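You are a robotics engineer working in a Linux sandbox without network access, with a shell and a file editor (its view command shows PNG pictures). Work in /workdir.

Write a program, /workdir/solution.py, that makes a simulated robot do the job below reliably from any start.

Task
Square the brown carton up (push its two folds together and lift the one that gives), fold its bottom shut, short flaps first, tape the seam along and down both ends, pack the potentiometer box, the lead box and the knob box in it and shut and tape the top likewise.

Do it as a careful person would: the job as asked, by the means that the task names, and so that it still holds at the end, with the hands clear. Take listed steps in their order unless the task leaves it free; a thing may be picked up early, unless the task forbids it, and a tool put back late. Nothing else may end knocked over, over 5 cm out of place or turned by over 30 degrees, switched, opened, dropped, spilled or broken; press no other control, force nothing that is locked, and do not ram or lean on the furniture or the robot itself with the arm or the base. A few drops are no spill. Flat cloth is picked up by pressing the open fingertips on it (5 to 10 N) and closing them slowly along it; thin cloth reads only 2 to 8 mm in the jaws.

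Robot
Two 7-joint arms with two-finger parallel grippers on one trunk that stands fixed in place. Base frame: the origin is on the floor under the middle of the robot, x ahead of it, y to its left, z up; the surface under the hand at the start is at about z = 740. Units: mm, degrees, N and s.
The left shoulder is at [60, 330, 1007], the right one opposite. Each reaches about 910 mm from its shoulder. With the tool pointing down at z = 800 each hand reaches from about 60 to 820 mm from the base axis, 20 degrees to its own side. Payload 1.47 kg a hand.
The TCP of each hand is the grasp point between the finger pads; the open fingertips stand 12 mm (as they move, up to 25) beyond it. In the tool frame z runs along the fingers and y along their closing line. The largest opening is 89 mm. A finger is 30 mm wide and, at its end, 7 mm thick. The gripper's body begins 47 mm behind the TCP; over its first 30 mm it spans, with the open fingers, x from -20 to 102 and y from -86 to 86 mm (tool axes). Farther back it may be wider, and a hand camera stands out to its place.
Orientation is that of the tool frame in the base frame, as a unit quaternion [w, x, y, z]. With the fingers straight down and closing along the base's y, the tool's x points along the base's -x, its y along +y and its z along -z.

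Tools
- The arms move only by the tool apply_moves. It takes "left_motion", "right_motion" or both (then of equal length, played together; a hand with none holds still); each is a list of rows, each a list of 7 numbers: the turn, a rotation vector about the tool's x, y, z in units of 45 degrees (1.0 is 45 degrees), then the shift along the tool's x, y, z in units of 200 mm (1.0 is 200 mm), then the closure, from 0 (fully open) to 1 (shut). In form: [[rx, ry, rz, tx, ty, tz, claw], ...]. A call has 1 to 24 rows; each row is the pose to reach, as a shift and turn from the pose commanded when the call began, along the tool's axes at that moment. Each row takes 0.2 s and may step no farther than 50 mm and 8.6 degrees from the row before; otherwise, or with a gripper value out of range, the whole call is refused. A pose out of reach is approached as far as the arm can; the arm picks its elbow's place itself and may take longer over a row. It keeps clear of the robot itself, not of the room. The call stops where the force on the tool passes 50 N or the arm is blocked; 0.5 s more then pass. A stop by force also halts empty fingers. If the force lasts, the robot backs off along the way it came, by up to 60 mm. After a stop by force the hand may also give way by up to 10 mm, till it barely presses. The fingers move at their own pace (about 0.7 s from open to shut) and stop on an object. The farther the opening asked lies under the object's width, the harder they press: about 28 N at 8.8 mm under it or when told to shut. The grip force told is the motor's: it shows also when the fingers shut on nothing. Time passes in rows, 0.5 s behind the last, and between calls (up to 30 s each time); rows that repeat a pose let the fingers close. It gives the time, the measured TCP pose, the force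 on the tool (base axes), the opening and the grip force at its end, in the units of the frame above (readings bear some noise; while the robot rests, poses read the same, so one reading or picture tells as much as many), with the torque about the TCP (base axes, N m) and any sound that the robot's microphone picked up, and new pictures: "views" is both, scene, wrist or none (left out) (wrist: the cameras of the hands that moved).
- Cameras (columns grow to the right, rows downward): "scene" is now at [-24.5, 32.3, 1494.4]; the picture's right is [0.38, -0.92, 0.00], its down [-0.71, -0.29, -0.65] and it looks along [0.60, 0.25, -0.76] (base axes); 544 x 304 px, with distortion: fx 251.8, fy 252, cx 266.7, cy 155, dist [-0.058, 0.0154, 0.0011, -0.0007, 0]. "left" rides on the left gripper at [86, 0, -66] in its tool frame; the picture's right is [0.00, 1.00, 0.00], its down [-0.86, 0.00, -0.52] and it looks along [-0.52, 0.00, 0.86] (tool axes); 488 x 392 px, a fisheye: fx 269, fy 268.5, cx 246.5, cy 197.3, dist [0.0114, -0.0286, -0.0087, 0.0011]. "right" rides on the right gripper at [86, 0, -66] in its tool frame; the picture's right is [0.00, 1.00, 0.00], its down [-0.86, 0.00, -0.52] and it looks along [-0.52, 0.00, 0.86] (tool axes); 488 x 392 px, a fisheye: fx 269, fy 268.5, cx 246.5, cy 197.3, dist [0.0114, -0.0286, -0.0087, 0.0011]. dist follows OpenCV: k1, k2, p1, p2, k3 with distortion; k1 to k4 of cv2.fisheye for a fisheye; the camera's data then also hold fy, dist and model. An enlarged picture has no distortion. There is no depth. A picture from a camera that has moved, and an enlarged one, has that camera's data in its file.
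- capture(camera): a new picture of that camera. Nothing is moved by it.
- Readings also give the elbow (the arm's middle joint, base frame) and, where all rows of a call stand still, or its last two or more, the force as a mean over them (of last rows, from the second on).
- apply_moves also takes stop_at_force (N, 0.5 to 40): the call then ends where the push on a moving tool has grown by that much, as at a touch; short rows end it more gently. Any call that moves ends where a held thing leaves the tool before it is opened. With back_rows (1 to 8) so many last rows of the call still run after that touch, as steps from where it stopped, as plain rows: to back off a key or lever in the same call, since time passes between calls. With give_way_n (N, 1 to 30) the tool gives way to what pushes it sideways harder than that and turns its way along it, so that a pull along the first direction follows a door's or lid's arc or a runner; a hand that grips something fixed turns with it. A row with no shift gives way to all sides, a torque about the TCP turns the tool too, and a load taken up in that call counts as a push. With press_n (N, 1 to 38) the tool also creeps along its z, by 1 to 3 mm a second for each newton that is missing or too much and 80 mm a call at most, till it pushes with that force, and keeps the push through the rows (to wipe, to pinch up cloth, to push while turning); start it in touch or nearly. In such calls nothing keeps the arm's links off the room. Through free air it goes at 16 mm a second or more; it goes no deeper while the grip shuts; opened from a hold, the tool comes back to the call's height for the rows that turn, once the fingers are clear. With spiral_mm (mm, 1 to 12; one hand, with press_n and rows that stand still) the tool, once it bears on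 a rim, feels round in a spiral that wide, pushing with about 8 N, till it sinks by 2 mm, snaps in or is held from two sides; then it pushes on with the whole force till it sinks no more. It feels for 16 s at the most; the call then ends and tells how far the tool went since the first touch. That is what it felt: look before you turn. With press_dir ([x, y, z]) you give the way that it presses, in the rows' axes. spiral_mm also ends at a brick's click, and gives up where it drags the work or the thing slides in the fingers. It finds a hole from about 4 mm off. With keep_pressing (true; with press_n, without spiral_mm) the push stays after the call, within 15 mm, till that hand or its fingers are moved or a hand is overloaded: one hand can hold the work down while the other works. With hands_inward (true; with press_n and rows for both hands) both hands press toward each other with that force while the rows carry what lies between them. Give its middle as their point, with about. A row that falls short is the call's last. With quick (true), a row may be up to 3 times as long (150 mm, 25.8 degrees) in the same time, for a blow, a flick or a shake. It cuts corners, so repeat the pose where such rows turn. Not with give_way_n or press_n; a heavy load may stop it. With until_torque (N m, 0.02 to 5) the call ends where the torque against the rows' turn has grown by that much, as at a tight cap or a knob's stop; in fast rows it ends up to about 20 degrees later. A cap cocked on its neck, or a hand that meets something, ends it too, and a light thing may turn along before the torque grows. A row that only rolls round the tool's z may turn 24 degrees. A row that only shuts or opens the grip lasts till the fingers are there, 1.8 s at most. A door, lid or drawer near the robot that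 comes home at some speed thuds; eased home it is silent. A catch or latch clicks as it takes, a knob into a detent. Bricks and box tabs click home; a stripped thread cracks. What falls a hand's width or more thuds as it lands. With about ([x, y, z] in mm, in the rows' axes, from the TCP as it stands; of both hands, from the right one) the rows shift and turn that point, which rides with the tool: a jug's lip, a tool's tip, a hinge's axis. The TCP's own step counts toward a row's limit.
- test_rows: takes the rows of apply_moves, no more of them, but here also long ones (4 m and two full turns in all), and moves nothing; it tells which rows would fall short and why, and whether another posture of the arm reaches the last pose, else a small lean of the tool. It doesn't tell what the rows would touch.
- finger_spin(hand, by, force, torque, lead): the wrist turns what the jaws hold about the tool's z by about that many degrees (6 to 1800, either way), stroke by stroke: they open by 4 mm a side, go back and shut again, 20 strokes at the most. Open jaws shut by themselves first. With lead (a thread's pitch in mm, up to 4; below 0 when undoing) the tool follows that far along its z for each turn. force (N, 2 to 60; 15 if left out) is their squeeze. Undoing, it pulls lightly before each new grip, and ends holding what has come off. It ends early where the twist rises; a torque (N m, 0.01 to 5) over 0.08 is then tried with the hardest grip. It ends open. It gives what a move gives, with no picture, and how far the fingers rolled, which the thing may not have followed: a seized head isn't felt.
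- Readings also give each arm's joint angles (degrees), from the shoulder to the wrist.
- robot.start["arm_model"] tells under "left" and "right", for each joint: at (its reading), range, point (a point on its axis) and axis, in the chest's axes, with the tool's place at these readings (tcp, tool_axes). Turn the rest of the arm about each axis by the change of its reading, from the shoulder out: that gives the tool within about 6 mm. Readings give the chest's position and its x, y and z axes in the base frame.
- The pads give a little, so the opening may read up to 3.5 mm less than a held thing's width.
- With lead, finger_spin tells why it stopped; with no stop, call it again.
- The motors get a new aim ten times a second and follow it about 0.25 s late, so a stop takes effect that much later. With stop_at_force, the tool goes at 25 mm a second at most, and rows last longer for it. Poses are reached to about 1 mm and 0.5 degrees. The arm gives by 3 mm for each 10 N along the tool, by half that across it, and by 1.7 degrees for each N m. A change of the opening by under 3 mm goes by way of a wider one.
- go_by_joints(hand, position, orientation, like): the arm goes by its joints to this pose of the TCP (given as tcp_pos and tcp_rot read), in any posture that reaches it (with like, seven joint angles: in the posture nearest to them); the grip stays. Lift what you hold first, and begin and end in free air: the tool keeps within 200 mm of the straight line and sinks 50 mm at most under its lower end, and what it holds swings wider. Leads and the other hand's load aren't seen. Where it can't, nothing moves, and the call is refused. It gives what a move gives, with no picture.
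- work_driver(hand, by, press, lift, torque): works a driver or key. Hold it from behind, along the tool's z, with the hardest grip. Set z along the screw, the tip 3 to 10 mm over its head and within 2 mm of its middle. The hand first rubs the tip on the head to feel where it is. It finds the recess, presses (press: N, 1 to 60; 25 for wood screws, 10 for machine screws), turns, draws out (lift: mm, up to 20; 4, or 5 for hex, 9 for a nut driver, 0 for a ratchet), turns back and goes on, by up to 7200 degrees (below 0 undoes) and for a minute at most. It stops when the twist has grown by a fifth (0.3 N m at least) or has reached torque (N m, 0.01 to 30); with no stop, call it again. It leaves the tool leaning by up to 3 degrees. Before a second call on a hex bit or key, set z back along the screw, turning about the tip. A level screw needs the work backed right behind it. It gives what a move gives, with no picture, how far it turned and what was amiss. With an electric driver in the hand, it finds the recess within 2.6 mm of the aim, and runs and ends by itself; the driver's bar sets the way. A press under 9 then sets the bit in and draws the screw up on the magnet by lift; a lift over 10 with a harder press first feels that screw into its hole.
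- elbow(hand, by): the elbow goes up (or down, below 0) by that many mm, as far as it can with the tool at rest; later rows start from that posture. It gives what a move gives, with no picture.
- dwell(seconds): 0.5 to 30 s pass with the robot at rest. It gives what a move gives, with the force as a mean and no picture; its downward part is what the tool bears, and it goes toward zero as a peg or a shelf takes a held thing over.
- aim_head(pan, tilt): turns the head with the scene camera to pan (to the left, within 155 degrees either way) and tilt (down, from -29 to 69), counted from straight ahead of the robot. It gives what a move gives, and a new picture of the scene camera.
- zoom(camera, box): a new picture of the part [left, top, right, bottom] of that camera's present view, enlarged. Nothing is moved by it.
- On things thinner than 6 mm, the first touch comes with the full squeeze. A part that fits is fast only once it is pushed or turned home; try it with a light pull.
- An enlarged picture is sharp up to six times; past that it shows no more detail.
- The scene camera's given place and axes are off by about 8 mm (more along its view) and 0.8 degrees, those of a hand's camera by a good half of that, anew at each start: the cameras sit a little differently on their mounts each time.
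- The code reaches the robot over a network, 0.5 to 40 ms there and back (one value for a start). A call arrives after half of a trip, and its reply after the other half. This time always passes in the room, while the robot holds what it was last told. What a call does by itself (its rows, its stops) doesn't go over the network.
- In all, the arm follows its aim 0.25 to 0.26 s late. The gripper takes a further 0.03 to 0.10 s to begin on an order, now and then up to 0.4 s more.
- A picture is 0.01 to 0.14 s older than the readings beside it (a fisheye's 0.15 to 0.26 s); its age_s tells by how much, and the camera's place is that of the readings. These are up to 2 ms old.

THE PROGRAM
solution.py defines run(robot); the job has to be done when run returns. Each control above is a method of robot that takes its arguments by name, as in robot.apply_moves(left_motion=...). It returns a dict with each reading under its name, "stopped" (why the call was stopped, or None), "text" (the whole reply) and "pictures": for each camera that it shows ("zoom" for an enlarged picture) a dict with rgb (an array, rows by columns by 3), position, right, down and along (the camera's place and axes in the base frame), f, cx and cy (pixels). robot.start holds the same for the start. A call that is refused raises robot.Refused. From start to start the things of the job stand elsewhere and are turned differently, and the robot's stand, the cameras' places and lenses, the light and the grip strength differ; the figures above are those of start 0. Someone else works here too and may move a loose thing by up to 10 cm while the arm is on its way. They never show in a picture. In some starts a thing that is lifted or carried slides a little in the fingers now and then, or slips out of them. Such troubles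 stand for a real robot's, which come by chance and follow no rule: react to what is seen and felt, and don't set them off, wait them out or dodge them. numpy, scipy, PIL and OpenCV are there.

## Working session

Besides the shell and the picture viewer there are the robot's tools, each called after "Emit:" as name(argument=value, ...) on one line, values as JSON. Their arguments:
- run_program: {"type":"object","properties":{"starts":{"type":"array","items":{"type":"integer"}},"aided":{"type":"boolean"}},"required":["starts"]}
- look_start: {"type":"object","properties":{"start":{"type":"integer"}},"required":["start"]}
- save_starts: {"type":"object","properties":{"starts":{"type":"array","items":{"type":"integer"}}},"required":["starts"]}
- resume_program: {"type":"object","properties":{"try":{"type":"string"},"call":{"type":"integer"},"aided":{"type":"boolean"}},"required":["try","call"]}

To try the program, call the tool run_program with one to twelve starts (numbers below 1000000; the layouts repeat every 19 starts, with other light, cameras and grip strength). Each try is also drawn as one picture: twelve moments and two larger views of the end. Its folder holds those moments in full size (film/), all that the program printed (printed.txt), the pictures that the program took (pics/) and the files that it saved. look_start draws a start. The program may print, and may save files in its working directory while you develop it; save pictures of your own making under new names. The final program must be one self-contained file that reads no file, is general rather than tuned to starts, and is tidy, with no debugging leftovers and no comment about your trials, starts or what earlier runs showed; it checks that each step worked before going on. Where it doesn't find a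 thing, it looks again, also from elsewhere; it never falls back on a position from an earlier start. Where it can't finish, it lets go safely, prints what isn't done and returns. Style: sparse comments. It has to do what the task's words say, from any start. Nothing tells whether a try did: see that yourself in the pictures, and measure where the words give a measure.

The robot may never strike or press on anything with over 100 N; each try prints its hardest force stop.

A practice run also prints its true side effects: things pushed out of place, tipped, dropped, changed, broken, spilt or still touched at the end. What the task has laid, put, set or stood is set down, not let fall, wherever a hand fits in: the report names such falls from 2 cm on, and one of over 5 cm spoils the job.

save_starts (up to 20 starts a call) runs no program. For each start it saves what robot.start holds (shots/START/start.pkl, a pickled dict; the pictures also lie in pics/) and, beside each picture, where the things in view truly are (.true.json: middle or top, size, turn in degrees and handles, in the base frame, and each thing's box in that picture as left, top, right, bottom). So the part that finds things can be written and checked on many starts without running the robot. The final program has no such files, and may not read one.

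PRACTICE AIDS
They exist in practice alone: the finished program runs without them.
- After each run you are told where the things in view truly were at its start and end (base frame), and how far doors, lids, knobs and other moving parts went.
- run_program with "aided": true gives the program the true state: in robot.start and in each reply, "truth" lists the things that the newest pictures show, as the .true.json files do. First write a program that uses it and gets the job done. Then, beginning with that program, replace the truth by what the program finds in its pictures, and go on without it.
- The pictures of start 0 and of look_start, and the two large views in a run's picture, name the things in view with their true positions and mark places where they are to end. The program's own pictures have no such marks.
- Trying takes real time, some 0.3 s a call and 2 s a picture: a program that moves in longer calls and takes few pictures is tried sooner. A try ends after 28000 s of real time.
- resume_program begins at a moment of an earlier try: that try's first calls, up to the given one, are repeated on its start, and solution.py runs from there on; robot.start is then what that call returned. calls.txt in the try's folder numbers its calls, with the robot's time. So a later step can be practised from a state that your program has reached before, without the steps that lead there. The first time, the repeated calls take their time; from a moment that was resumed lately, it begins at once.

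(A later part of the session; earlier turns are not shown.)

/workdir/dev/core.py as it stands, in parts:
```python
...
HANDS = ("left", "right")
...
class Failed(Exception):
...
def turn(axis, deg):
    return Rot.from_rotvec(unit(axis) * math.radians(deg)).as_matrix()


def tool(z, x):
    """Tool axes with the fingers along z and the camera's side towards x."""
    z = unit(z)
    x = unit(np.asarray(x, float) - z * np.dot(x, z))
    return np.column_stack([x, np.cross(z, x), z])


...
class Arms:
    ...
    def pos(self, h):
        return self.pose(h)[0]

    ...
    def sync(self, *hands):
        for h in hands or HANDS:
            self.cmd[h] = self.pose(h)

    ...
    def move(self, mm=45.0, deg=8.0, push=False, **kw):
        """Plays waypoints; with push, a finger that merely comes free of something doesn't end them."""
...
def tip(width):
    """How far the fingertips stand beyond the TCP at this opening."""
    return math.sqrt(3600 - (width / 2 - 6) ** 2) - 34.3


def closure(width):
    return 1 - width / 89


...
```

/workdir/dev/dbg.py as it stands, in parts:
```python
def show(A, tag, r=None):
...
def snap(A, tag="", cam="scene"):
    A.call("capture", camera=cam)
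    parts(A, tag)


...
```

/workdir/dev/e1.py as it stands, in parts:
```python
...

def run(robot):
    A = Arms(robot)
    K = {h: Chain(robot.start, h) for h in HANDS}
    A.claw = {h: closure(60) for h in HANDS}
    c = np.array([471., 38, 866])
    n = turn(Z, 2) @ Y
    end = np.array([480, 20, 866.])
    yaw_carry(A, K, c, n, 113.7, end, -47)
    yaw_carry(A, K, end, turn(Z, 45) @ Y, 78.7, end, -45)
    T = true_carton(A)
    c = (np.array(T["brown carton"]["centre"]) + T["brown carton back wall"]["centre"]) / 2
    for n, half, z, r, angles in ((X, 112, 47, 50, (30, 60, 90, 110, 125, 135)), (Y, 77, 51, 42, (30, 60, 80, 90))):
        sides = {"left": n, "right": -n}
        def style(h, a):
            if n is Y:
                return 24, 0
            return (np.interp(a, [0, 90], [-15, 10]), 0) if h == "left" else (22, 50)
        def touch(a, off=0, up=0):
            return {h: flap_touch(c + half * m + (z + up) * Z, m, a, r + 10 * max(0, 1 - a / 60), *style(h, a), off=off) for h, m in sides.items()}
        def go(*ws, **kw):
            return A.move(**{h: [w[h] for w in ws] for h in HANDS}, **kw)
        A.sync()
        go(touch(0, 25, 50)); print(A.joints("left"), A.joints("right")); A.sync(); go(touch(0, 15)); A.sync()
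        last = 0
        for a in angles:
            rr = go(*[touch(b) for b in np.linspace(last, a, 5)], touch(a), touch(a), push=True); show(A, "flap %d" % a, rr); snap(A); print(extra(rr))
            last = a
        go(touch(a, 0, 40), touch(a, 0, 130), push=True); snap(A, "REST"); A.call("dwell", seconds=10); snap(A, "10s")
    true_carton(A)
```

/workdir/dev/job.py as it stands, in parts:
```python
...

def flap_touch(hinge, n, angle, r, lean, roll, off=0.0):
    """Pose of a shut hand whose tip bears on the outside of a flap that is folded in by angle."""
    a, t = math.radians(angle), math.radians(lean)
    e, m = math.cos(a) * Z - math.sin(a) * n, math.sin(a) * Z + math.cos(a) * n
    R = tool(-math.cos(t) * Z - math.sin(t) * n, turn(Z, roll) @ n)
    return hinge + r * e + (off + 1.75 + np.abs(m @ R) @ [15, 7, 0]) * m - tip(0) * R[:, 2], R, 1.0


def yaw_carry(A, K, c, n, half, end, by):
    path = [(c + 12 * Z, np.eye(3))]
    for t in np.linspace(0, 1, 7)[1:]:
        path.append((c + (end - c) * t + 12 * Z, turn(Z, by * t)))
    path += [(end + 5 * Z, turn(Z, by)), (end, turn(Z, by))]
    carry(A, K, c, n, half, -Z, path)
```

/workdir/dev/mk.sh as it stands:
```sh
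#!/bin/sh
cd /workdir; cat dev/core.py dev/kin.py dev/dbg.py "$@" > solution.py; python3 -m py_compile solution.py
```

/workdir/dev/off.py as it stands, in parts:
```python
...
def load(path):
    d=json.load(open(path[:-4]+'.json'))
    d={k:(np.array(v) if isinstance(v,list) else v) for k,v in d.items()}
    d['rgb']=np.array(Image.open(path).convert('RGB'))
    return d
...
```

```bash
cd /workdir; ls runs; cut -c1-400 runs/026_start17/printed.txt | tail -70; cat runs/026_start17/calls.txt | tail -70 | cut -c1-100; ls runs/026_start17/pics | tail -30
```

```text
002_start17
003_start17
004_start3
005_start17
006_start17
007_start17
008_start10
009_start17
010_start17
011_start17
012_start17
013_start17
014_start17
015_start17
016_start17
017_start17
017_start36
018_start17
019_start17
020_start17
021_start17
022_start17
023_start17
024_start17
025_start17
026_start17
[ -9.5 -14.2  12.4 125.1  31.5  69.7  82.8] [ 48.3 -10.2 -31.6 120.8  22.9  63.   94.9]
[-2.  33.5 20.4 88.3 11.9 72.5 56.9] [ 39.9 -14.4  -0.6 158.9  12.8  10.2 161.9]
held t=98.4 | l p=[579.1, 116.8, 881.1] e=[5.6, 3.3, 3.1]/0.7 F=[5.4, 4.9, 0.8] w=60.0 | r p=[384.2, -73.2, 879.1] e=[-2.3, 0.3, 1.1]/0.4 F=[-4.6, -3.2, 1.7] w=59.9
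free Bbf=0 Btf=2 bw=89 fbf=0 ftf=0 lbf=0 ltf=1 lw=91 rbf=-0 rtf=-0 rw=91 carton [425.0, 75.0, 866.0] yaw -136.0 tilt 90 z [816.0, 917.0]
[ -6.6 -41.9  31.2 145.3  39.   52.3 138.1] [ 33.2  31.8 -24.8  66.9  33.8  98.6  55.7]
[ -9.1   3.4  27.4 132.6  35.5  41.5  82.1] [ 50.5   6.8 -27.7 129.3  41.8  42.2  82.2]
held t=115.6 | l p=[481.0, 121.6, 879.1] e=[1.0, 6.3, 1.1]/0.5 F=[0.5, 10.7, -0.1] w=59.9 | r p=[481.8, -79.9, 876.8] e=[1.8, -4.6, -1.2]/0.4 F=[-1.0, -11.0, 0.8] w=60.4
free Bbf=0 Btf=1 bw=91 fbf=0 ftf=-0 lbf=0 ltf=1 lw=89 rbf=-0 rtf=-0 rw=89 carton [482.0, 98.0, 866.0] yaw -180.0 tilt 90 z [816.0, 917.0]
{'': ([482.0, 98.0, 866.0], None), 'back wall': ([479.0, -56.0, 866.0], 91.3), 'left wall': ([592.0, 21.0, 866.0], 88.7), 'right wall': ([369.0, 21.0, 866.0], 88.7)}
[  7.7  25.7  31.9  76.7 -23.   70.   41.3] [  0.  -30.8  51.7 126.5   8.2  59.2 175. ]
flap 30 t=124.3 | l p=[580.7, 21.5, 995.0] e=[5.2, 0.5, 1.4]/0.5 F=[4.0, 0.3, 0.7] w=0.1 | r p=[375.7, 22.2, 991.6] e=[-1.4, 1.2, 2.0]/0.3 F=[-3.9, 0.7, -0.2] w=0.0
 Bbf=-0 Btf=1 bw=95 fbf=0 ftf=-0 lbf=16 ltf=1 lw=85 rbf=32 rtf=-0 rw=85 carton [479.0, 99.0, 866.0] yaw 179.0 tilt 90 z [816.0, 917.0]
['stops so far: 1, the hardest at 58 N']
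flap 60 t=126.2 | l p=[558.5, 21.9, 975.6] e=[4.1, 0.9, 4.5]/0.4 F=[2.9, 1.4, 4.1] w=0.1 | r p=[399.7, 21.8, 967.8] e=[-0.7, 0.8, 3.0]/0.3 F=[-1.5, -0.6, 3.8] w=0.0
 Bbf=-2 Btf=1 bw=94 fbf=-1 ftf=0 lbf=47 ltf=1 lw=86 rbf=60 rtf=-0 rw=86 carton [478.0, 100.0, 866.0] yaw 178.0 tilt 90 z [816.0, 917.0]
['stops so far: 1, the hardest at 58 N']
flap 90 t=128.2 | l p=[549.0, 21.2, 946.0] e=[2.1, 0.2, 3.6]/0.4 F=[-0.2, 0.0, 3.9] w=0.1 | r p=[408.2, 22.7, 947.7] e=[-0.8, 1.7, 3.9]/0.3 F=[-0.6, 0.4, 4.7] w=0.0
 Bbf=-2 Btf=1 bw=93 fbf=-2 ftf=0 lbf=79 ltf=1 lw=87 rbf=83 rtf=-0 rw=87 carton [477.0, 100.0, 866.0] yaw 178.0 tilt 90 z [816.0, 917.0]
['stops so far: 1, the hardest at 58 N']
flap 110 t=130.1 | l p=[549.0, 20.3, 935.0] e=[2.2, -0.7, 5.4]/0.4 F=[0.2, -1.5, 7.3] w=0.1 | r p=[408.7, 21.8, 934.1] e=[-1.2, 0.8, 3.7]/0.3 F=[0.1, 0.6, 3.4] w=0.0
 Bbf=-2 Btf=1 bw=93 fbf=-2 ftf=-0 lbf=105 ltf=1 lw=87 rbf=99 rtf=-0 rw=87 carton [477.0, 99.0, 866.0] yaw 178.0 tilt 90 z [816.0, 917.0]
['stops so far: 1, the hardest at 58 N']
flap 125 t=132.0 | l p=[550.7, 20.3, 924.5] e=[1.8, -0.7, 5.0]/0.4 F=[0.3, -0.4, 6.0] w=0.1 | r p=[407.3, 21.5, 923.2] e=[-0.7, 0.5, 3.8]/0.4 F=[0.7, 1.2, 3.0] w=0.0
 Bbf=-2 Btf=1 bw=93 fbf=-2 ftf=-0 lbf=128 ltf=1 lw=87 rbf=112 rtf=-0 rw=87 carton [477.0, 99.0, 866.0] yaw 178.0 tilt 90 z [816.0, 917.0]
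['stops so far: 1, the hardest at 58 N']
flap 135 t=134.0 | l p=[553.5, 20.1, 916.2] e=[1.9, -0.9, 3.6]/0.2 F=[-2.9, 0.7, 5.1] w=0.1 | r p=[404.9, 21.5, 915.4] e=[-0.3, 0.5, 3.4]/0.3 F=[0.9, 0.2, 3.6] w=0.0
 Bbf=-2 Btf=1 bw=93 fbf=-2 ftf=-0 lbf=144 ltf=1 lw=87 rbf=122 rtf=-0 rw=87 carton [477.0, 99.0, 866.0] yaw 178.0 tilt 90 z [816.0, 917.0]
['stops so far: 1, the hardest at 58 N']
REST Bbf=-2 Btf=1 bw=93 fbf=-2 ftf=-0 lbf=76 ltf=1 lw=87 rbf=65 rtf=-0 rw=87 carton [480.0, 100.0, 866.0] yaw 178.0 tilt 90 z [816.0, 917.0]
10s Bbf=-2 Btf=1 bw=93 fbf=-2 ftf=-0 lbf=76 ltf=1 lw=87 rbf=65 rtf=-0 rw=87 carton [480.0, 100.0, 866.0] yaw 178.0 tilt 90 z [816.0, 917.0]
[-12.5 -10.   23.2 118.2  29.6  69.2  90.5] [-21.3  -9.7  36.4 117.3  31.7  67.2  93.6]
flap 30 t=151.7 | l p=[487.2, 116.3, 991.9] e=[6.7, 22.3, 5.7]/1.9 F=[-1.8, 36.8, 7.0] w=0.1 | r p=[489.3, -73.2, 991.1] e=[8.8, -21.2, 4.9]/1.7 F=[-2.7, -35.8, 9.3] w=0.0
 Bbf=5 Btf=1 bw=91 fbf=8 ftf=0 lbf=76 ltf=1 lw=89 rbf=65 rtf=-0 rw=89 carton [487.0, 100.0, 866.0] yaw 178.0 tilt 90 z [816.0, 917.0]
['stops so far: 1, the hardest at 58 N']
flap 60 t=152.9 | l p=[490.8, 117.1, 991.9] e=[0.0, 0.0, 0.0]/0.0 F=[-0.6, 3.1, 0.0] w=0.1 | r p=[494.0, -74.1, 990.6] e=[0.0, 0.0, 0.0]/0.0 F=[0.4, -3.1, 1.0] w=0.0 STOP stopped in row 4 (right hand): the force on the tool passed its limit at 57 N (the readings are from after the stop); the commanded pose is now the measured one
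 Bbf=5 Btf=1 bw=90 fbf=7 ftf=0 lbf=76 ltf=1 lw=90 rbf=65 rtf=-0 rw=90 carton [490.0, 100.0, 866.0] yaw 178.0 tilt 90 z [816.0, 917.0]
['stops so far: 2, the hardest at 58 N', 'stopped in row 4 (right hand): the force on the tool passed its limit at 57 N (the readings are from after the stop); the commanded pose is now the measured one']
flap 80 t=153.9 | l p=[495.1, 114.2, 991.5] e=[0.0, 0.0, 0.0]/0.0 F=[-1.2, 2.8, -0.1] w=0.1 | r p=[501.9, -77.5, 990.3] e=[0.0, 0.0, 0.0]/0.0 F=[1.6, -7.9, 2.4] w=0.0 STOP stopped in row 3 (left hand): the force on the tool passed its limit at 72 N (the readings are from after the stop); the commanded pose is now the measured one
 Bbf=5 Btf=-0 bw=91 fbf=8 ftf=0 lbf=76 ltf=1 lw=89 rbf=65 rtf=-0 rw=89 carton [495.0, 93.0, 866.0] yaw -179.0 tilt 87 z [816.0, 917.0]
['stops so far: 3, the hardest at 72 N', 'stopped in row 3 (left hand): the force on the tool passed its limit at 72 N (the readings are from after the stop); the commanded pose is now the measured one']
flap 90 t=154.9 | l p=[502.1, 119.1, 988.3] e=[0.0, 0.0, 0.0]/0.0 F=[-0.5, 3.5, 2.6] w=0.1 | r p=[502.3, -73.3, 982.7] e=[0.0, 0.0, 0.0]/0.0 F=[0.4, -4.0, 1.0] w=0.0 STOP stopped in row 3 (left hand): the force on the tool passed its limit at 76 N (the readings are from after the stop); the commanded pose is now the measured one
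 Bbf=5 Btf=-1 bw=91 fbf=7 ftf=1 lbf=76 ltf=1 lw=89 rbf=65 rtf=-0 rw=89 carton [501.0, 101.0, 866.0] yaw 178.0 tilt 90 z [816.0, 917.0]
['stops so far: 4, the hardest at 76 N', 'stopped in row 3 (left hand): the force on the tool passed its limit at 76 N (the readings are from after the stop); the commanded pose is now the measured one']
REST Bbf=5 Btf=-1 bw=91 fbf=8 ftf=1 lbf=76 ltf=1 lw=89 rbf=65 rtf=-0 rw=89 carton [499.0, 100.0, 866.0] yaw 178.0 tilt 90 z [816.0, 917.0]
10s Bbf=5 Btf=-1 bw=91 fbf=8 ftf=1 lbf=76 ltf=1 lw=89 rbf=65 rtf=-0 rw=89 carton [499.0, 100.0, 866.0] yaw 178.0 tilt 90 z [816.0, 917.0]
{'': ([499.0, 100.0, 866.0], None), 'back wall': ([492.0, -53.0, 866.0], 90.7), 'left wall': ([607.0, 19.0, 866.0], 89.3), 'right wall': ([384.0, 27.0, 866.0], 89.3)}
43 69.6 s apply_moves
44 71.5 s apply_moves
45 72.6 s apply_moves
46 73.7 s apply_moves
47 74.8 s apply_moves
48 77.2 s apply_moves
49 79.3 s apply_moves
50 81.5 s apply_moves
51 82.8 s apply_moves
52 82.8 s capture
53 84.1 s apply_moves
54 85.2 s apply_moves
55 85.2 s capture
56 87.1 s apply_moves
57 89.2 s apply_moves
58 90.7 s apply_moves
59 91.8 s apply_moves
60 92.9 s apply_moves
61 94.0 s apply_moves
62 95.7 s apply_moves
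63 97.7 s apply_moves
64 98.4 s apply_moves
65 99.9 s apply_moves
66 102.0 s apply_moves
67 102.0 s capture
68 104.9 s apply_moves
69 106.2 s apply_moves
70 107.7 s apply_moves
71 108.8 s apply_moves
72 109.9 s apply_moves
73 111.0 s apply_moves
74 112.1 s apply_moves
75 113.6 s apply_moves
76 114.9 s apply_moves
77 115.6 s apply_moves
78 116.9 s apply_moves
79 118.2 s apply_moves
80 118.2 s capture
81 121.3 s apply_moves
82 122.4 s apply_moves
83 124.3 s apply_moves
84 124.3 s capture
85 126.2 s apply_moves
86 126.2 s capture
87 128.2 s apply_moves
88 128.2 s capture
89 130.1 s apply_moves
90 130.1 s capture
91 132.0 s apply_moves
92 132.0 s capture
93 134.0 s apply_moves
94 134.0 s capture
95 135.2 s apply_moves
96 135.2 s capture
97 145.8 s dwell
98 145.8 s capture
99 148.7 s apply_moves
100 149.8 s apply_moves
101 151.7 s apply_moves
102 151.7 s capture
103 152.9 s apply_moves
104 152.9 s capture
105 153.9 s apply_moves
106 153.9 s capture
107 154.9 s apply_moves
108 154.9 s capture
109 156.0 s apply_moves
110 156.0 s capture
111 166.5 s dwell
112 166.5 s capture
100_scene.json
100_scene.png
104_scene.json
104_scene.png
106_scene.json
106_scene.png
108_scene.json
108_scene.png
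110_scene.json
110_scene.png
112_scene.json
112_scene.png
114_scene.json
114_scene.png
116_scene.json
116_scene.png
119_scene.json
119_scene.png
123_scene.json
123_scene.png
125_scene.json
125_scene.png
127_scene.json
127_scene.png
129_scene.json
129_scene.png
131_scene.json
131_scene.png
134_scene.json
134_scene.png
```

```bash
cd /workdir; cat dev/mont.py; python3 - <<'E'
from PIL import Image
import glob
fs=sorted(glob.glob('runs/026_start17/pics/*_scene.png'))
print(fs)
fs=fs[-12:]
W=Image.new('RGB',(4*450,3*450))
for i,f in enumerate(fs):
    im=Image.open(f).crop((260,60,410,210)).resize((450,450),Image.LANCZOS)
    W.paste(im,((i%4)*450,(i//4)*450))
W.save('/tmp/m.png')
E
```

```text
import sys
from PIL import Image, ImageDraw
import os
def main(out, cols, files, scale=1.0):
    ims=[Image.open(f).convert('RGB') for f in files]
    if scale!=1: ims=[i.resize((int(i.width*scale),int(i.height*scale)),Image.LANCZOS) for i in ims]
    W=max(i.width for i in ims);H=max(i.height for i in ims)
    rows=(len(ims)+cols-1)//cols
    im=Image.new('RGB',(W*cols,H*rows))
    d=ImageDraw.Draw(im)
    for k,i in enumerate(ims):
        im.paste(i,((k%cols)*W,(k//cols)*H))
        d.text(((k%cols)*W+2,(k//cols)*H+2),os.path.basename(files[k])[:-4],fill=(255,255,0))
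    im.save(out)
if __name__=='__main__':
    main('/tmp/m.png',int(sys.argv[1]),sys.argv[3:],float(sys.argv[2]))
['runs/026_start17/pics/070_scene.png', 'runs/026_start17/pics/085_scene.png', 'runs/026_start17/pics/100_scene.png', 'runs/026_start17/pics/104_scene.png', 'runs/026_start17/pics/106_scene.png', 'runs/026_start17/pics/108_scene.png', 'runs/026_start17/pics/110_scene.png', 'runs/026_start17/pics/112_scene.png', 'runs/026_start17/pics/114_scene.png', 'runs/026_start17/pics/116_scene.png', 'runs/026_start17/pics/119_scene.png', 'runs/026_start17/pics/123_scene.png', 'runs/026_start17/pics/125_scene.png', 'runs/026_start17/pics/127_scene.png', 'runs/026_start17/pics/129_scene.png', 'runs/026_start17/pics/131_scene.png', 'runs/026_start17/pics/134_scene.png']
```

View /tmp/m.png

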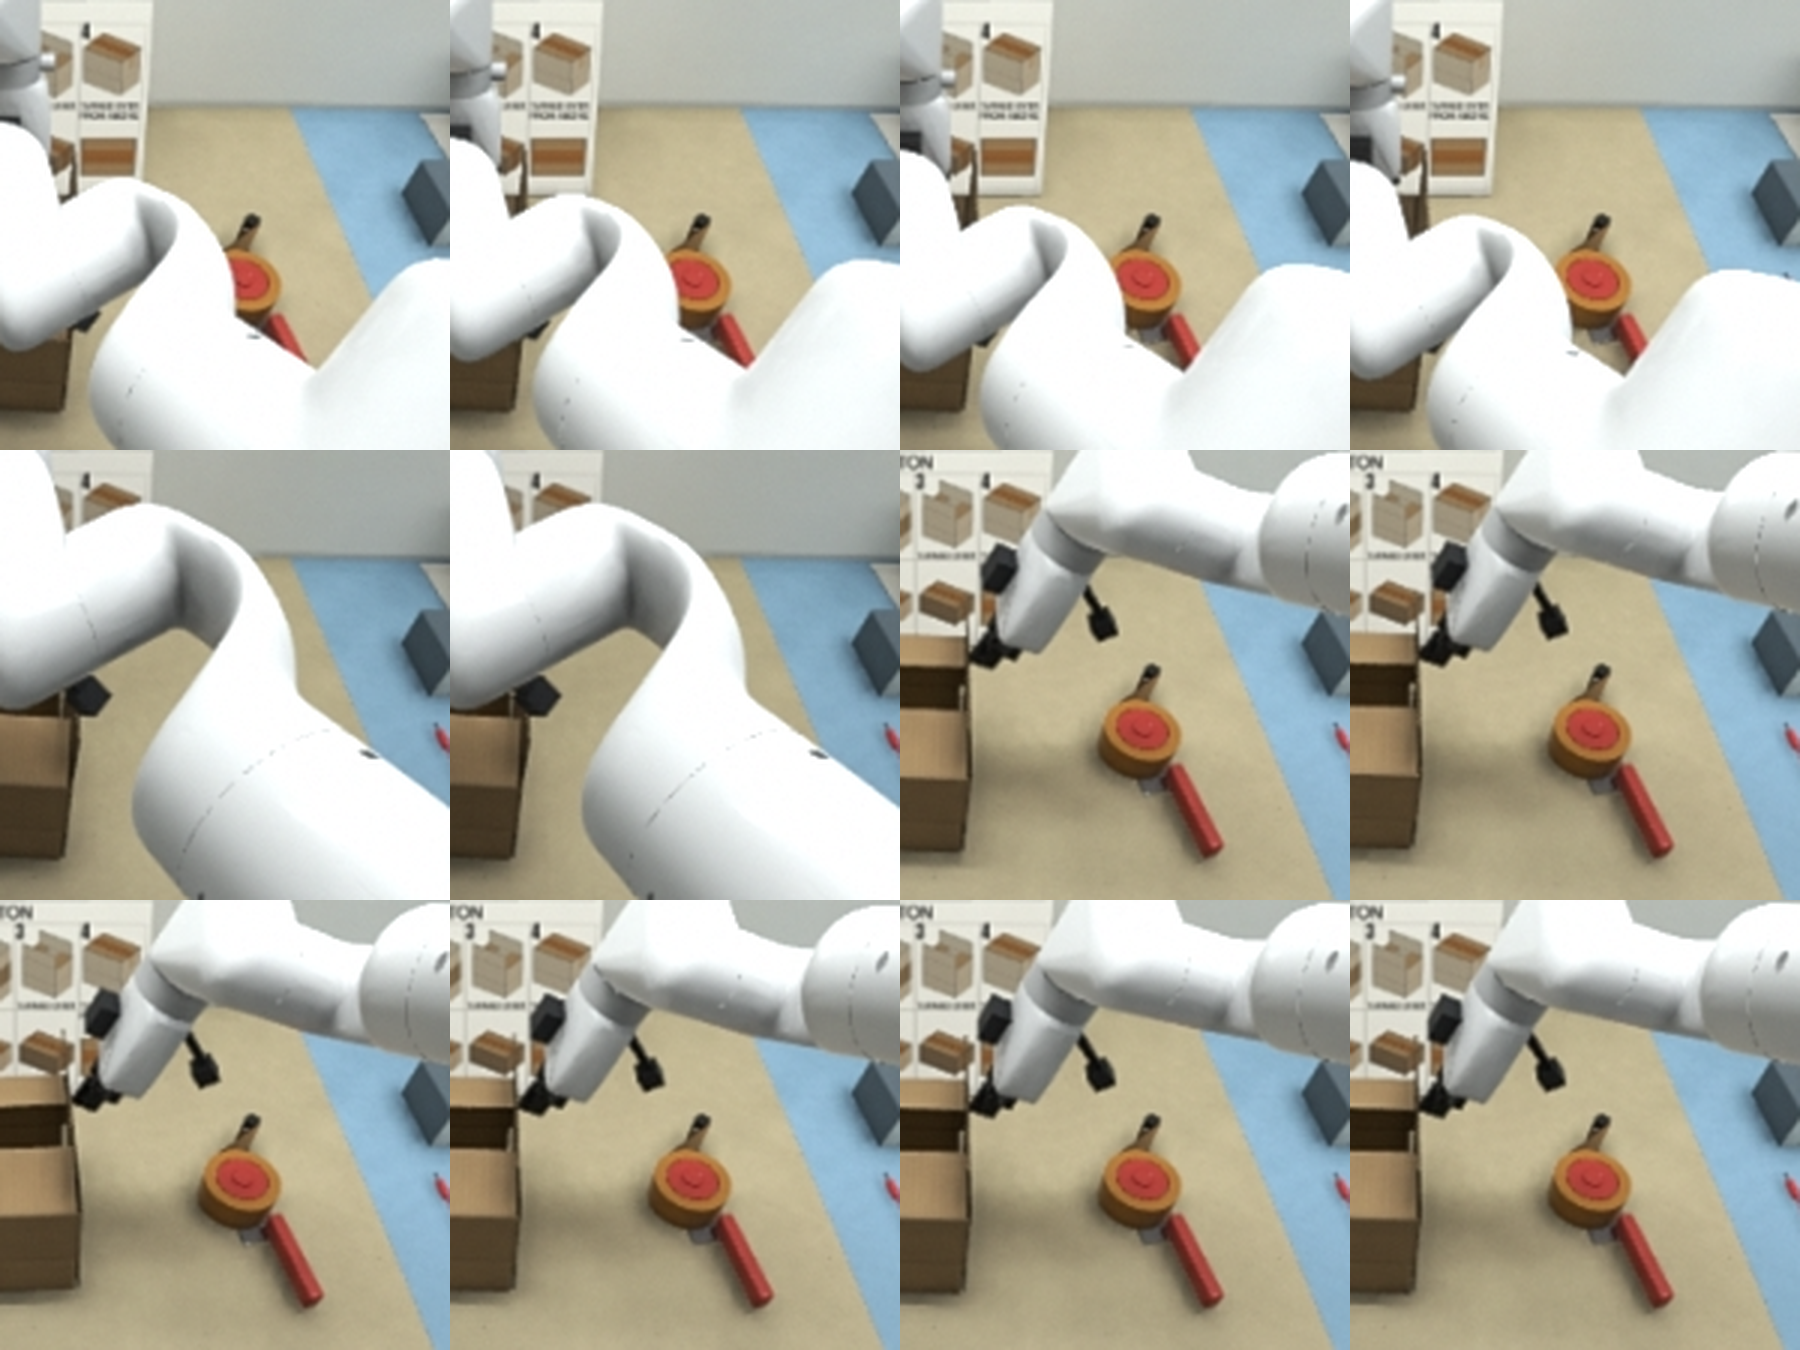

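```bash
cd /workdir; python3 - <<'E'
from PIL import Image
import glob
fs=sorted(glob.glob('runs/026_start17/pics/*_scene.png'))
fs=[fs[-8],fs[-6],fs[-3],fs[-1]]
W=Image.new('RGB',(4*400,450))
for i,f in enumerate(fs):
    im=Image.open(f).crop((185,80,315,225)).resize((400,450),Image.LANCZOS)
    W.paste(im,((i%4)*400,0))
W.save('/tmp/m.png')
E
python3 -c "
import json
for t in json.load(open('/workdir/shots/17/pics/000_scene.true.json')) if 0 else []: print(t)
"; ls shots/17 shots/17/pics; ls runs/026_start17
```

```text
shots/17:
pics
start.pkl

shots/17/pics:
000_left.json
000_left.png
000_left.true.json
000_right.json
000_right.png
000_right.true.json
000_scene.json
000_scene.png
000_scene.true.json
calls.txt
film
film.png
pics
printed.txt
solution.py
```

View /tmp/m.png

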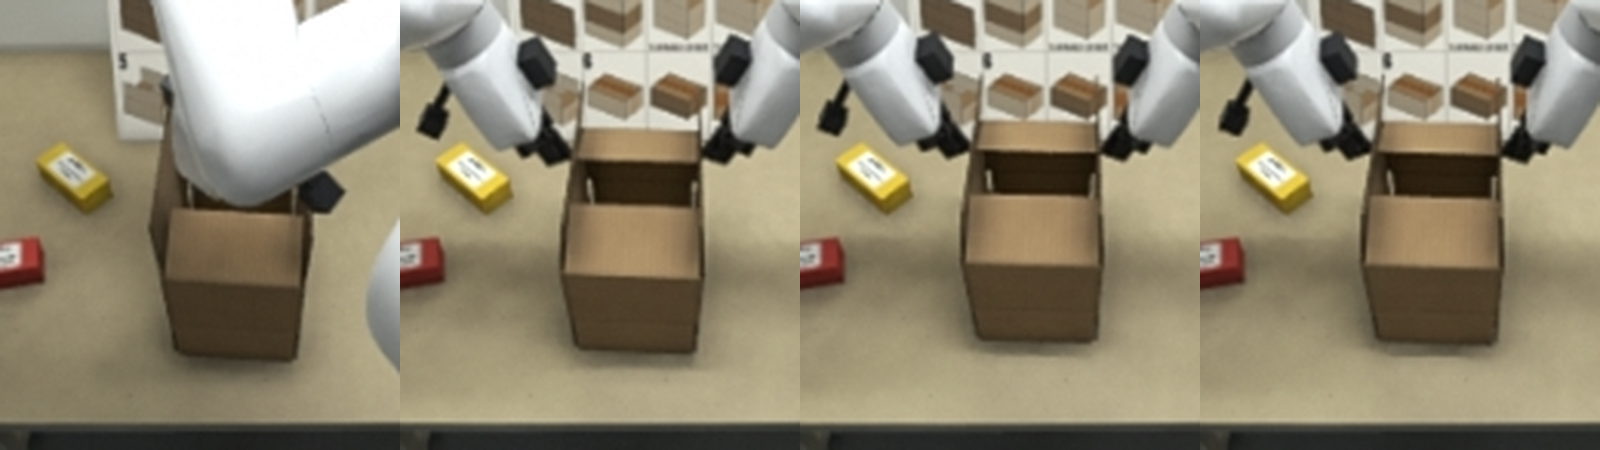

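```bash
cd /workdir
python3 - <<'E'
import re
s=open('/workdir/dev/job.py').read()
i=s.index('def flap_touch'); j=s.index('def yaw_carry')
s=s[:i]+'''def flap_touch(hinge, n, angle, r, R, off=0.0):
    """Pose of a shut hand whose tip bears on the outside of a flap that is folded in by angle."""
    a = math.radians(angle)
    e, m = math.cos(a) * Z - math.sin(a) * n, math.sin(a) * Z + math.cos(a) * n
    return hinge + r * e + (off + 1.75 + np.abs(m @ R) @ [15, 7, 0]) * m - tip(0) * R[:, 2], R, 1.0


def leaning(side, out, along=np.zeros(3)):
    """Fingers down with the camera towards side, the hand leaning that way by out degrees."""
    return tool(-Z - math.tan(math.radians(out)) * side - along, side)


def on_tips(point, R, width):
    """Pose with the middle between the fingertips over point and their lowest edge at its height."""
    return point + (np.abs(R[2]) @ [15, width / 2 + 7, 0]) * Z - tip(width) * R[:, 2], R, closure(width)


def fold_flaps(A, c, u):
    """c: the walls' middle, u: along the seam, away from the robot."""
    v = np.cross(Z, u)
    ends, sides = {"left": u, "right": -u}, {"left": v, "right": -v}

    def short(h, a, off=0.0, up=0.0):
        return flap_touch(c + 112 * ends[h] + (47 + up) * Z, ends[h], a, np.interp(a, [0, 90], [64, 50]),
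                          leaning(sides[h], 12, 0.1 * ends[h]), off)

    def long(h, a, off=0.0, up=0.0):
        return flap_touch(c + 77 * sides[h] + (51 + up) * Z, sides[h], a, np.interp(a, [0, 60, 90], [68, 52, 46]),
                          leaning(sides[h], 27), off)

    def arc(flap, h, a, b):
        return [flap(h, t) for t in np.linspace(a, b, 1 + math.ceil(abs(b - a) / 8))]

    def go(tag, **kw):
        r = A.move(push=True, **kw)
        show(A, tag, r); snap(A)
        if r["stopped"]:
            raise Failed(tag)

    A.move(**{h: [short(h, 0, 20, 50)] for h in HANDS})
    A.sync()
    go("short", **{h: [short(h, 0, 15)] + arc(short, h, 0, 128) + [short(h, 128)] * 2 for h in HANDS})
    R = leaning(v, 10)
    hold = c + 25 * v + 47 * Z
    go("up", left=[short("left", 128, 0, 75), short("left", 128, 0, 130), on_tips(hold + 100 * Z, R, 89)],
       right=[short("right", 128, 0, 75), short("right", 128, 0, 130), long("right", 0, 30, 60)])
    A.sync()
    go("hold", left=[on_tips(hold + 45 * Z, R, 89)] + [on_tips(hold - 8 * Z, R, 89)] * 2, right=[long("right", 0, 15)], mm=15)
    go("right", right=arc(long, "right", 0, 65), stop_at_force=20)
    A.move(left=[on_tips(hold + 105 * Z, R, 89), long("left", 0, 25, 45), long("left", 0, 15)], push=True)
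    go("left", left=arc(long, "left", 0, 65), stop_at_force=20)
    go("both", **{h: arc(long, h, 65, 97) + [long(h, 97)] * 3 for h in HANDS}, stop_at_force=20)
    go("off", **{h: arc(long, h, 90, 30) + [long(h, 30, 20, 60)] for h in HANDS})


'''+s[j:]
open('/workdir/dev/job.py','w').write(s)
open('/workdir/dev/e1.py','w').write('''

def run(robot):
    A = Arms(robot)
    A.claw = {h: closure(60) for h in HANDS}
    fold_flaps(A, np.array([480.5, 21, 866]), turn(Z, 0) @ X)
''')
E
dev/mk.sh dev/job.py dev/e1.py
```

```text
(no output)
```

Emit:
resume_program(try="026_start17", call=80, aided=true)

```text
start 17: the program ran to its end; ended at 145 s after 16 calls; force stops 0; side effects: none; picture: runs/027_start17/film.png
truly, at the start (base frame, mm): brown carton middle [468.0, 87.0, 742.0], turned -90.0 degrees; potentiometer box middle [353.0, 400.0, 760.0], turned 176.0 degrees; brown carton inside top [423.0, 87.0, 818.0], turned -90.0 degrees; lead box middle [492.0, 354.0, 760.0], turned 102.0 degrees; knob box middle [649.0, 271.0, 760.0], turned 50.0 degrees; brown carton back wall middle [468.0, -62.0, 751.0], turned to 178.0 degrees (shut 90.0, open 0.0); brown carton back bottom flap middle [379.0, -62.0, 751.0], turned to 0.0 degrees (shut 90.0, open 0.0); brown carton back top flap middle [557.0, -62.0, 751.0], turned to 0.0 degrees (shut 90.0, open 0.0); brown carton left wall middle [468.0, 123.0, 748.0], turned to 2.0 degrees (shut 90.0, open 0.0); brown carton front bottom flap middle [379.0, 87.0, 742.0], turned to 0.0 degrees (shut 90.0, open 0.0); brown carton front top flap middle [557.0, 87.0, 742.0], turned to 0.0 degrees (shut 90.0, open 0.0); brown carton left bottom flap middle [383.0, 123.0, 748.0], turned to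 0.0 degrees (shut 90.0, open 0.0); brown carton left top flap middle [553.0, 123.0, 748.0], turned to 0.0 degrees (shut 90.0, open 0.0); red tape gun middle [497.0, -324.0, 769.0], turned 10.0 degrees; carton leaflet middle [847.0, 13.0, 873.0], turned -90.0 degrees
truly, at the end (base frame, mm): brown carton middle [462.0, 158.0, 866.0], turned 180.0 degrees; potentiometer box middle [353.0, 400.0, 760.0], turned 176.0 degrees; brown carton inside top [462.0, 81.0, 911.0], turned 180.0 degrees; lead box middle [492.0, 354.0, 760.0], turned 102.0 degrees; knob box middle [654.0, 277.0, 760.0], turned 47.0 degrees; brown carton front bottom flap middle [462.0, 158.0, 955.0], turned to 0.9 degrees (shut 90.0, open 0.0); brown carton back bottom flap middle [460.0, 8.0, 955.0], turned to 5.2 degrees (shut 90.0, open 0.0); brown carton left bottom flap middle [538.0, 82.0, 929.0], turned to 66.0 degrees (shut 90.0, open 0.0); brown carton right bottom flap middle [385.0, 81.0, 928.0], turned to 67.5 degrees (shut 90.0, open 0.0); brown carton back wall middle [460.0, 5.0, 866.0], turned to 90.7 degrees (shut 90.0, open 0.0); brown carton left wall middle [573.0, 81.0, 866.0], turned to 89.2 degrees (shut 90.0, open 0.0); brown carton right wall middle [350.0, 81.0, 866.0], turned to 89.2 degrees (shut 90.0, open 0.0); brown carton front top flap middle [462.0, 158.0, 778.0], turned to 0.6 degrees (shut 90.0, open 0.0); brown carton back top flap middle [460.0, 4.0, 778.0], turned to -1.5 degrees (shut 90.0, open 0.0); brown carton left top flap middle [573.0, 81.0, 782.0], turned to 1.0 degrees (shut 90.0, open 0.0); brown carton right top flap middle [350.0, 82.0, 782.0], turned to -0.0 degrees (shut 90.0, open 0.0)
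truly, parts that move: brown carton back wall turns from 90 (shut) to 0 (open) degrees: 178 at the start, 88.4 to 178 on the way, 90.7 at the end; brown carton back bottom flap turns from 90 (shut) to 0 (open) degrees: 0 at the start, 0 to 19.4 on the way, 5.2 at the end; brown carton back top flap turns from 90 (shut) to 0 (open) degrees: 0 at the start, -2.6 to 1.7 on the way, -1.5 at the end; brown carton left wall turns from 90 (shut) to 0 (open) degrees: 2 at the start, 2 to 91.6 on the way, 89.2 at the end; brown carton front bottom flap turns from 90 (shut) to 0 (open) degrees: 0 at the start, 0 to 4.6 on the way, 0.9 at the end; brown carton front top flap turns from 90 (shut) to 0 (open) degrees: 0 at the start, -0.7 to 10.6 on the way, 0.6 at the end; brown carton left bottom flap turns from 90 (shut) to 0 (open) degrees: 0 at the start, 0 to 128.1 on the way, 66 at the end; brown carton left top flap turns from 90 (shut) to 0 (open) degrees: 0 at the start, 0 to 1 on the way, 1 at the end
short t=124.5 | l p=[547.8, 23.2, 914.5] e=[-2.3, -3.1, 0.6]/0.4 F=[-0.5, 0.0, 4.1] w=0.0 | r p=[410.1, 14.6, 917.8] e=[-0.8, -1.1, 3.9]/0.6 F=[2.9, 0.2, 2.4] w=0.0
 Bbf=0 Btf=2 bw=90 fbf=0 ftf=-1 lbf=128 ltf=1 lw=90 rbf=117 rtf=-0 rw=90 carton [472.0, 98.0, 866.0] yaw -179.0 tilt 90 z [816.0, 917.0]
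up t=126.8 | l p=[479.2, 47.4, 1025.1] e=[-1.3, -0.6, -2.0]/0.3 F=[-0.4, -1.0, -0.1] w=89.1 | r p=[476.1, -113.0, 1070.4] e=[-4.4, -0.4, 2.8]/0.4 F=[-0.2, 0.1, 0.6] w=0.0
 Bbf=0 Btf=1 bw=92 fbf=0 ftf=-1 lbf=66 ltf=1 lw=88 rbf=60 rtf=-0 rw=88 carton [475.0, 98.0, 866.0] yaw -179.0 tilt 90 z [816.0, 917.0]
hold t=129.3 | l p=[481.7, 47.5, 921.2] e=[1.2, -0.5, 2.1]/0.2 F=[1.1, 0.7, 3.0] w=89.2 | r p=[480.5, -97.9, 1006.8] e=[0.0, -0.3, -0.8]/0.2 F=[0.0, 0.2, -0.4] w=0.0
 Bbf=0 Btf=1 bw=92 fbf=0 ftf=0 lbf=99 ltf=1 lw=88 rbf=88 rtf=-0 rw=88 carton [468.0, 100.0, 866.0] yaw -179.0 tilt 90 z [816.0, 917.0]
right t=133.7 | l p=[480.9, 49.7, 920.6] e=[0.4, 1.7, 1.5]/0.2 F=[0.7, 5.1, 2.2] w=89.1 | r p=[484.3, -26.4, 968.3] e=[3.8, -4.1, 5.1]/0.3 F=[0.7, -7.5, 8.6] w=0.0
 Bbf=19 Btf=-3 bw=93 fbf=5 ftf=11 lbf=100 ltf=1 lw=87 rbf=89 rtf=-0 rw=87 carton [462.0, 138.0, 865.0] yaw -176.0 tilt 90 z [815.0, 916.0]
left t=140.1 | l p=[480.7, 63.1, 962.3] e=[0.2, -1.2, -0.9]/0.4 F=[0.8, 0.0, 0.8] w=0.1 | r p=[480.6, -22.7, 961.9] e=[0.1, -0.4, -1.3]/0.4 F=[-0.7, -0.6, 0.3] w=0.0
 Bbf=5 Btf=-2 bw=91 fbf=1 ftf=1 lbf=66 ltf=1 lw=89 rbf=68 rtf=-0 rw=89 carton [463.0, 156.0, 866.0] yaw 180.0 tilt 90 z [816.0, 917.0]
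both t=142.2 | l p=[481.0, 60.7, 943.6] e=[0.5, -1.9, -0.5]/0.4 F=[0.2, 1.0, 0.6] w=0.1 | r p=[480.7, -20.7, 943.3] e=[0.2, -0.1, -0.8]/0.4 F=[-0.4, -1.3, -0.1] w=0.0
 Bbf=5 Btf=-2 bw=91 fbf=1 ftf=1 lbf=66 ltf=1 lw=89 rbf=68 rtf=-0 rw=89 carton [462.0, 158.0, 866.0] yaw 180.0 tilt 90 z [816.0, 917.0]
off t=145.1 | l p=[480.6, 104.9, 1069.2] e=[0.1, -0.5, 2.6]/0.4 F=[0.4, -0.3, 0.2] w=0.1 | r p=[481.4, -63.2, 1067.2] e=[0.9, 0.2, 0.6]/0.4 F=[-0.1, -0.5, 0.3] w=0.0
 Bbf=5 Btf=-2 bw=91 fbf=1 ftf=1 lbf=66 ltf=1 lw=89 rbf=68 rtf=-0 rw=89 carton [462.0, 158.0, 866.0] yaw 180.0 tilt 90 z [816.0, 917.0]
```

```bash
cd /workdir
python3 - <<'E'
s=open('/workdir/dev/job.py').read()
i=s.index('''    go("hold"'''); j=s.index('def yaw_carry')
s=s[:i]+'''    go("hold", left=[on_tips(hold + 45 * Z, R, 89)] + [on_tips(hold - 14 * Z, R, 89)] * 2, right=[edge("right", 25)], mm=15)

    def buckle(h):
        A.sync(h)
        A.move(**{h: [edge(h, 14)]})
        r = A.move(**{h: [edge(h, -12)]}, stop_at_force=5, mm=4)
        show(A, "touch", r); print(A.pos(h) - edge(h, 0)[0]); snap(A)
        p, R = A.cmd[h]
        def at(a):
            e = math.cos(math.radians(a)) * Z - math.sin(math.radians(a)) * sides[h]
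            return p + (76 - np.interp(a, [0, 20, 65], [4, 4, 0])) * e - 76 * Z, R
        for a in (0, 15, 30, 45, 60):
            go("a%d" % a, **{h: [at(a), at(a + 5), at(a + 10), at(a + 15)]}, stop_at_force=25)

    buckle("right")
    A.move(right=[long("right", 80)], left=[on_tips(hold + 105 * Z, R, 89), edge("left", 30)], push=True)
    snap(A)
    buckle("left")
    go("both", **{h: arc(long, h, 80, 97) + [long(h, 97)] * 3 for h in HANDS}, stop_at_force=20)
    go("off", **{h: arc(long, h, 90, 30) + [long(h, 30, 20, 60)] for h in HANDS})


'''+s[j:]
s=s.replace('''    def arc(flap''','''    def edge(h, up):
        R = leaning(sides[h], 27)
        return c + 77 * sides[h] + (127 + up) * Z - tip(0) * R[:, 2], R, 1.0

    def arc(flap''')
s=s.replace('long("right", 0, 30, 60)','edge("right", 50)')
open('/workdir/dev/job.py','w').write(s)
E
dev/mk.sh dev/job.py dev/e1.py
```

```text
(no output)
```

Emit:
resume_program(try="026_start17", call=80, aided=true)

```text
start 17: the program ran to its end; ended at 157 s after 39 calls; force stops 0; side effects: none; picture: runs/028_start17/film.png
truly, at the start (base frame, mm): brown carton middle [468.0, 87.0, 742.0], turned -90.0 degrees; potentiometer box middle [353.0, 400.0, 760.0], turned 176.0 degrees; brown carton inside top [423.0, 87.0, 818.0], turned -90.0 degrees; lead box middle [492.0, 354.0, 760.0], turned 102.0 degrees; knob box middle [649.0, 271.0, 760.0], turned 50.0 degrees; brown carton back wall middle [468.0, -62.0, 751.0], turned to 178.0 degrees (shut 90.0, open 0.0); brown carton back bottom flap middle [379.0, -62.0, 751.0], turned to 0.0 degrees (shut 90.0, open 0.0); brown carton back top flap middle [557.0, -62.0, 751.0], turned to 0.0 degrees (shut 90.0, open 0.0); brown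 carton left wall middle [468.0, 123.0, 748.0], turned to 2.0 degrees (shut 90.0, open 0.0); brown carton front bottom flap middle [379.0, 87.0, 742.0], turned to 0.0 degrees (shut 90.0, open 0.0); brown carton front top flap middle [557.0, 87.0, 742.0], turned to 0.0 degrees (shut 90.0, open 0.0); brown carton left bottom flap middle [383.0, 123.0, 748.0], turned to 0.0 degrees (shut 90.0, open 0.0); brown carton left top flap middle [553.0, 123.0, 748.0], turned to 0.0 degrees (shut 90.0, open 0.0); red tape gun middle [497.0, -324.0, 769.0], turned 10.0 degrees; carton leaflet middle [847.0, 13.0, 873.0], turned -90.0 degrees
truly, at the end (base frame, mm): brown carton middle [469.0, 77.0, 866.0], turned -179.0 degrees; potentiometer box middle [353.0, 400.0, 760.0], turned 176.0 degrees; brown carton inside top [469.0, 0.0, 911.0], turned -179.0 degrees; lead box middle [492.0, 354.0, 760.0], turned 102.0 degrees; knob box middle [654.0, 277.0, 760.0], turned 47.0 degrees; brown carton front bottom flap middle [469.0, 56.0, 949.0], turned to 33.0 degrees (shut 90.0, open 0.0); brown carton back bottom flap middle [467.0, -48.0, 942.0], turned to 48.1 degrees (shut 90.0, open 0.0); brown carton left bottom flap middle [542.0, 1.0, 915.0], turned to 86.6 degrees (shut 90.0, open 0.0); brown carton right bottom flap middle [394.0, -1.0, 915.0], turned to 87.7 degrees (shut 90.0, open 0.0); brown carton back wall middle [467.0, -77.0, 866.0], turned to 91.2 degrees (shut 90.0, open 0.0); brown carton left wall middle [580.0, 1.0, 866.0], turned to 88.8 degrees (shut 90.0, open 0.0); brown carton right wall middle [356.0, -1.0, 866.0], turned to 88.8 degrees (shut 90.0, open 0.0); brown carton front top flap middle [469.0, 76.0, 778.0], turned to 1.2 degrees (shut 90.0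, open 0.0); brown carton back top flap middle [467.0, -72.0, 778.0], turned to 7.1 degrees (shut 90.0, open 0.0); brown carton left top flap middle [579.0, 1.0, 781.0], turned to 1.0 degrees (shut 90.0, open 0.0); brown carton right top flap middle [356.0, -1.0, 781.0], turned to -0.0 degrees (shut 90.0, open 0.0)
truly, parts that move: brown carton back wall turns from 90 (shut) to 0 (open) degrees: 178 at the start, 90.4 to 178 on the way, 91.2 at the end; brown carton back bottom flap turns from 90 (shut) to 0 (open) degrees: 0 at the start, 0 to 88.6 on the way, 48.1 at the end; brown carton back top flap turns from 90 (shut) to 0 (open) degrees: 0 at the start, -0.2 to 18.7 on the way, 7.1 at the end; brown carton left wall turns from 90 (shut) to 0 (open) degrees: 2 at the start, 2 to 89.6 on the way, 88.8 at the end; brown carton front bottom flap turns from 90 (shut) to 0 (open) degrees: 0 at the start, 0 to 64.8 on the way, 33 at the end; brown carton front top flap turns from 90 (shut) to 0 (open) degrees: 0 at the start, -0.5 to 3.6 on the way, 1.2 at the end; brown carton left bottom flap turns from 90 (shut) to 0 (open) degrees: 0 at the start, 0 to 125.9 on the way, 86.6 at the end; brown carton left top flap turns from 90 (shut) to 0 (open) degrees: 0 at the start, 0 to 1 on the way, 1 at the end
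tf=-0 rw=89 carton [467.0, 87.0, 873.0] yaw -178.0 tilt 93 z [823.0, 924.0]
touch t=143.2 | l p=[482.3, 109.3, 1000.8] e=[1.8, -0.2, -2.8]/0.2 F=[-0.6, 0.8, -1.1] w=0.0 | r p=[482.6, -20.8, 958.7] e=[2.1, 0.5, 4.7]/0.3 F=[-0.6, 1.5, 7.0] w=0.0
[  1.8         -0.23101649 -14.8308941 ]
 Bbf=77 Btf=7 bw=91 fbf=0 ftf=0 lbf=89 ltf=1 lw=89 rbf=89 rtf=-0 rw=89 carton [467.0, 87.0, 873.0] yaw -178.0 tilt 93 z [823.0, 924.0]
a0 t=144.7 | l p=[483.2, 93.7, 995.0] e=[2.7, 2.8, -2.2]/0.2 F=[-0.1, 4.1, 1.6] w=0.0 | r p=[482.7, -23.6, 957.7] e=[2.2, -2.3, 3.7]/0.4 F=[-1.8, -3.3, 4.8] w=0.0
 Bbf=79 Btf=8 bw=91 fbf=11 ftf=0 lbf=89 ltf=1 lw=89 rbf=89 rtf=-0 rw=89 carton [468.0, 84.0, 874.0] yaw -178.0 tilt 93 z [824.0, 925.0]
a15 t=146.2 | l p=[483.9, 76.6, 991.1] e=[3.4, 3.5, 0.3]/0.2 F=[-0.3, 6.2, 5.7] w=0.0 | r p=[483.7, -24.1, 957.0] e=[3.2, -2.8, 3.0]/0.6 F=[-0.3, -2.5, 2.9] w=0.0
 Bbf=80 Btf=15 bw=92 fbf=18 ftf=0 lbf=89 ltf=1 lw=88 rbf=89 rtf=-0 rw=88 carton [468.0, 74.0, 872.0] yaw -178.0 tilt 94 z [822.0, 923.0]
a30 t=147.7 | l p=[484.5, 59.6, 981.0] e=[4.0, 2.6, 0.9]/0.2 F=[1.9, 4.9, 4.3] w=0.0 | r p=[483.5, -23.6, 956.5] e=[3.0, -2.3, 2.5]/0.4 F=[-0.7, -2.8, 3.9] w=0.0
 Bbf=80 Btf=17 bw=92 fbf=36 ftf=0 lbf=89 ltf=1 rbf=89 rtf=-0 rw=88 carton [468.0, 73.0, 871.0] yaw -178.0 tilt 93 z [820.0, 921.0]
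a45 t=149.2 | l p=[483.1, 46.0, 965.0] e=[2.6, 1.9, -0.4]/0.3 F=[0.3, 4.5, 4.4] w=0.0 | r p=[483.5, -23.5, 956.5] e=[3.0, -2.2, 2.5]/0.4 F=[0.3, -2.3, 2.7] w=0.0
 Bbf=80 Btf=18 bw=91 fbf=58 ftf=0 lbf=89 ltf=1 rbf=89 rtf=-0 rw=89 carton [467.0, 73.0, 870.0] yaw -178.0 tilt 93 z [820.0, 921.0]
a60 t=150.8 | l p=[483.8, 40.5, 957.3] e=[3.3, 4.4, 10.0]/0.7 F=[-5.2, 8.9, 21.1] w=0.0 | r p=[483.7, -24.6, 956.0] e=[3.2, -3.3, 2.0]/0.6 F=[0.5, -4.2, 2.4] w=0.0
 Bbf=79 Btf=19 bw=91 fbf=65 ftf=-0 lbf=89 ltf=1 rbf=89 rtf=-0 rw=89 carton [468.0, 68.0, 866.0] yaw -178.0 tilt 91 z [816.0, 917.0]
both t=153.6 | l p=[482.7, 61.2, 952.6] e=[2.2, -1.4, 8.5]/0.4 F=[-4.2, 1.3, 18.2] w=0.0 | r p=[481.8, -20.4, 947.1] e=[1.3, 0.2, 3.0]/0.3 F=[0.7, 0.1, 4.4] w=0.0
 Bbf=89 Btf=14 bw=91 fbf=63 ftf=4 lbf=90 ltf=1 rbf=90 rtf=-0 rw=89 carton [468.0, 76.0, 866.0] yaw -178.0 tilt 91 z [816.0, 917.0]
off t=157.1 | l p=[483.2, 104.6, 1062.9] e=[2.7, -0.8, -3.7]/0.3 F=[-0.8, 0.3, -0.2] w=0.0 | r p=[479.2, -63.4, 1066.6] e=[-1.3, 0.0, 0.0]/0.4 F=[-0.4, -1.0, 0.5] w=0.0
 Bbf=48 Btf=7 bw=91 fbf=33 ftf=1 lbf=87 ltf=1 lw=89 rbf=88 rtf=-0 rw=89 carton [469.0, 77.0, 866.0] yaw -179.0 tilt 90 z [816.0, 917.0]
```

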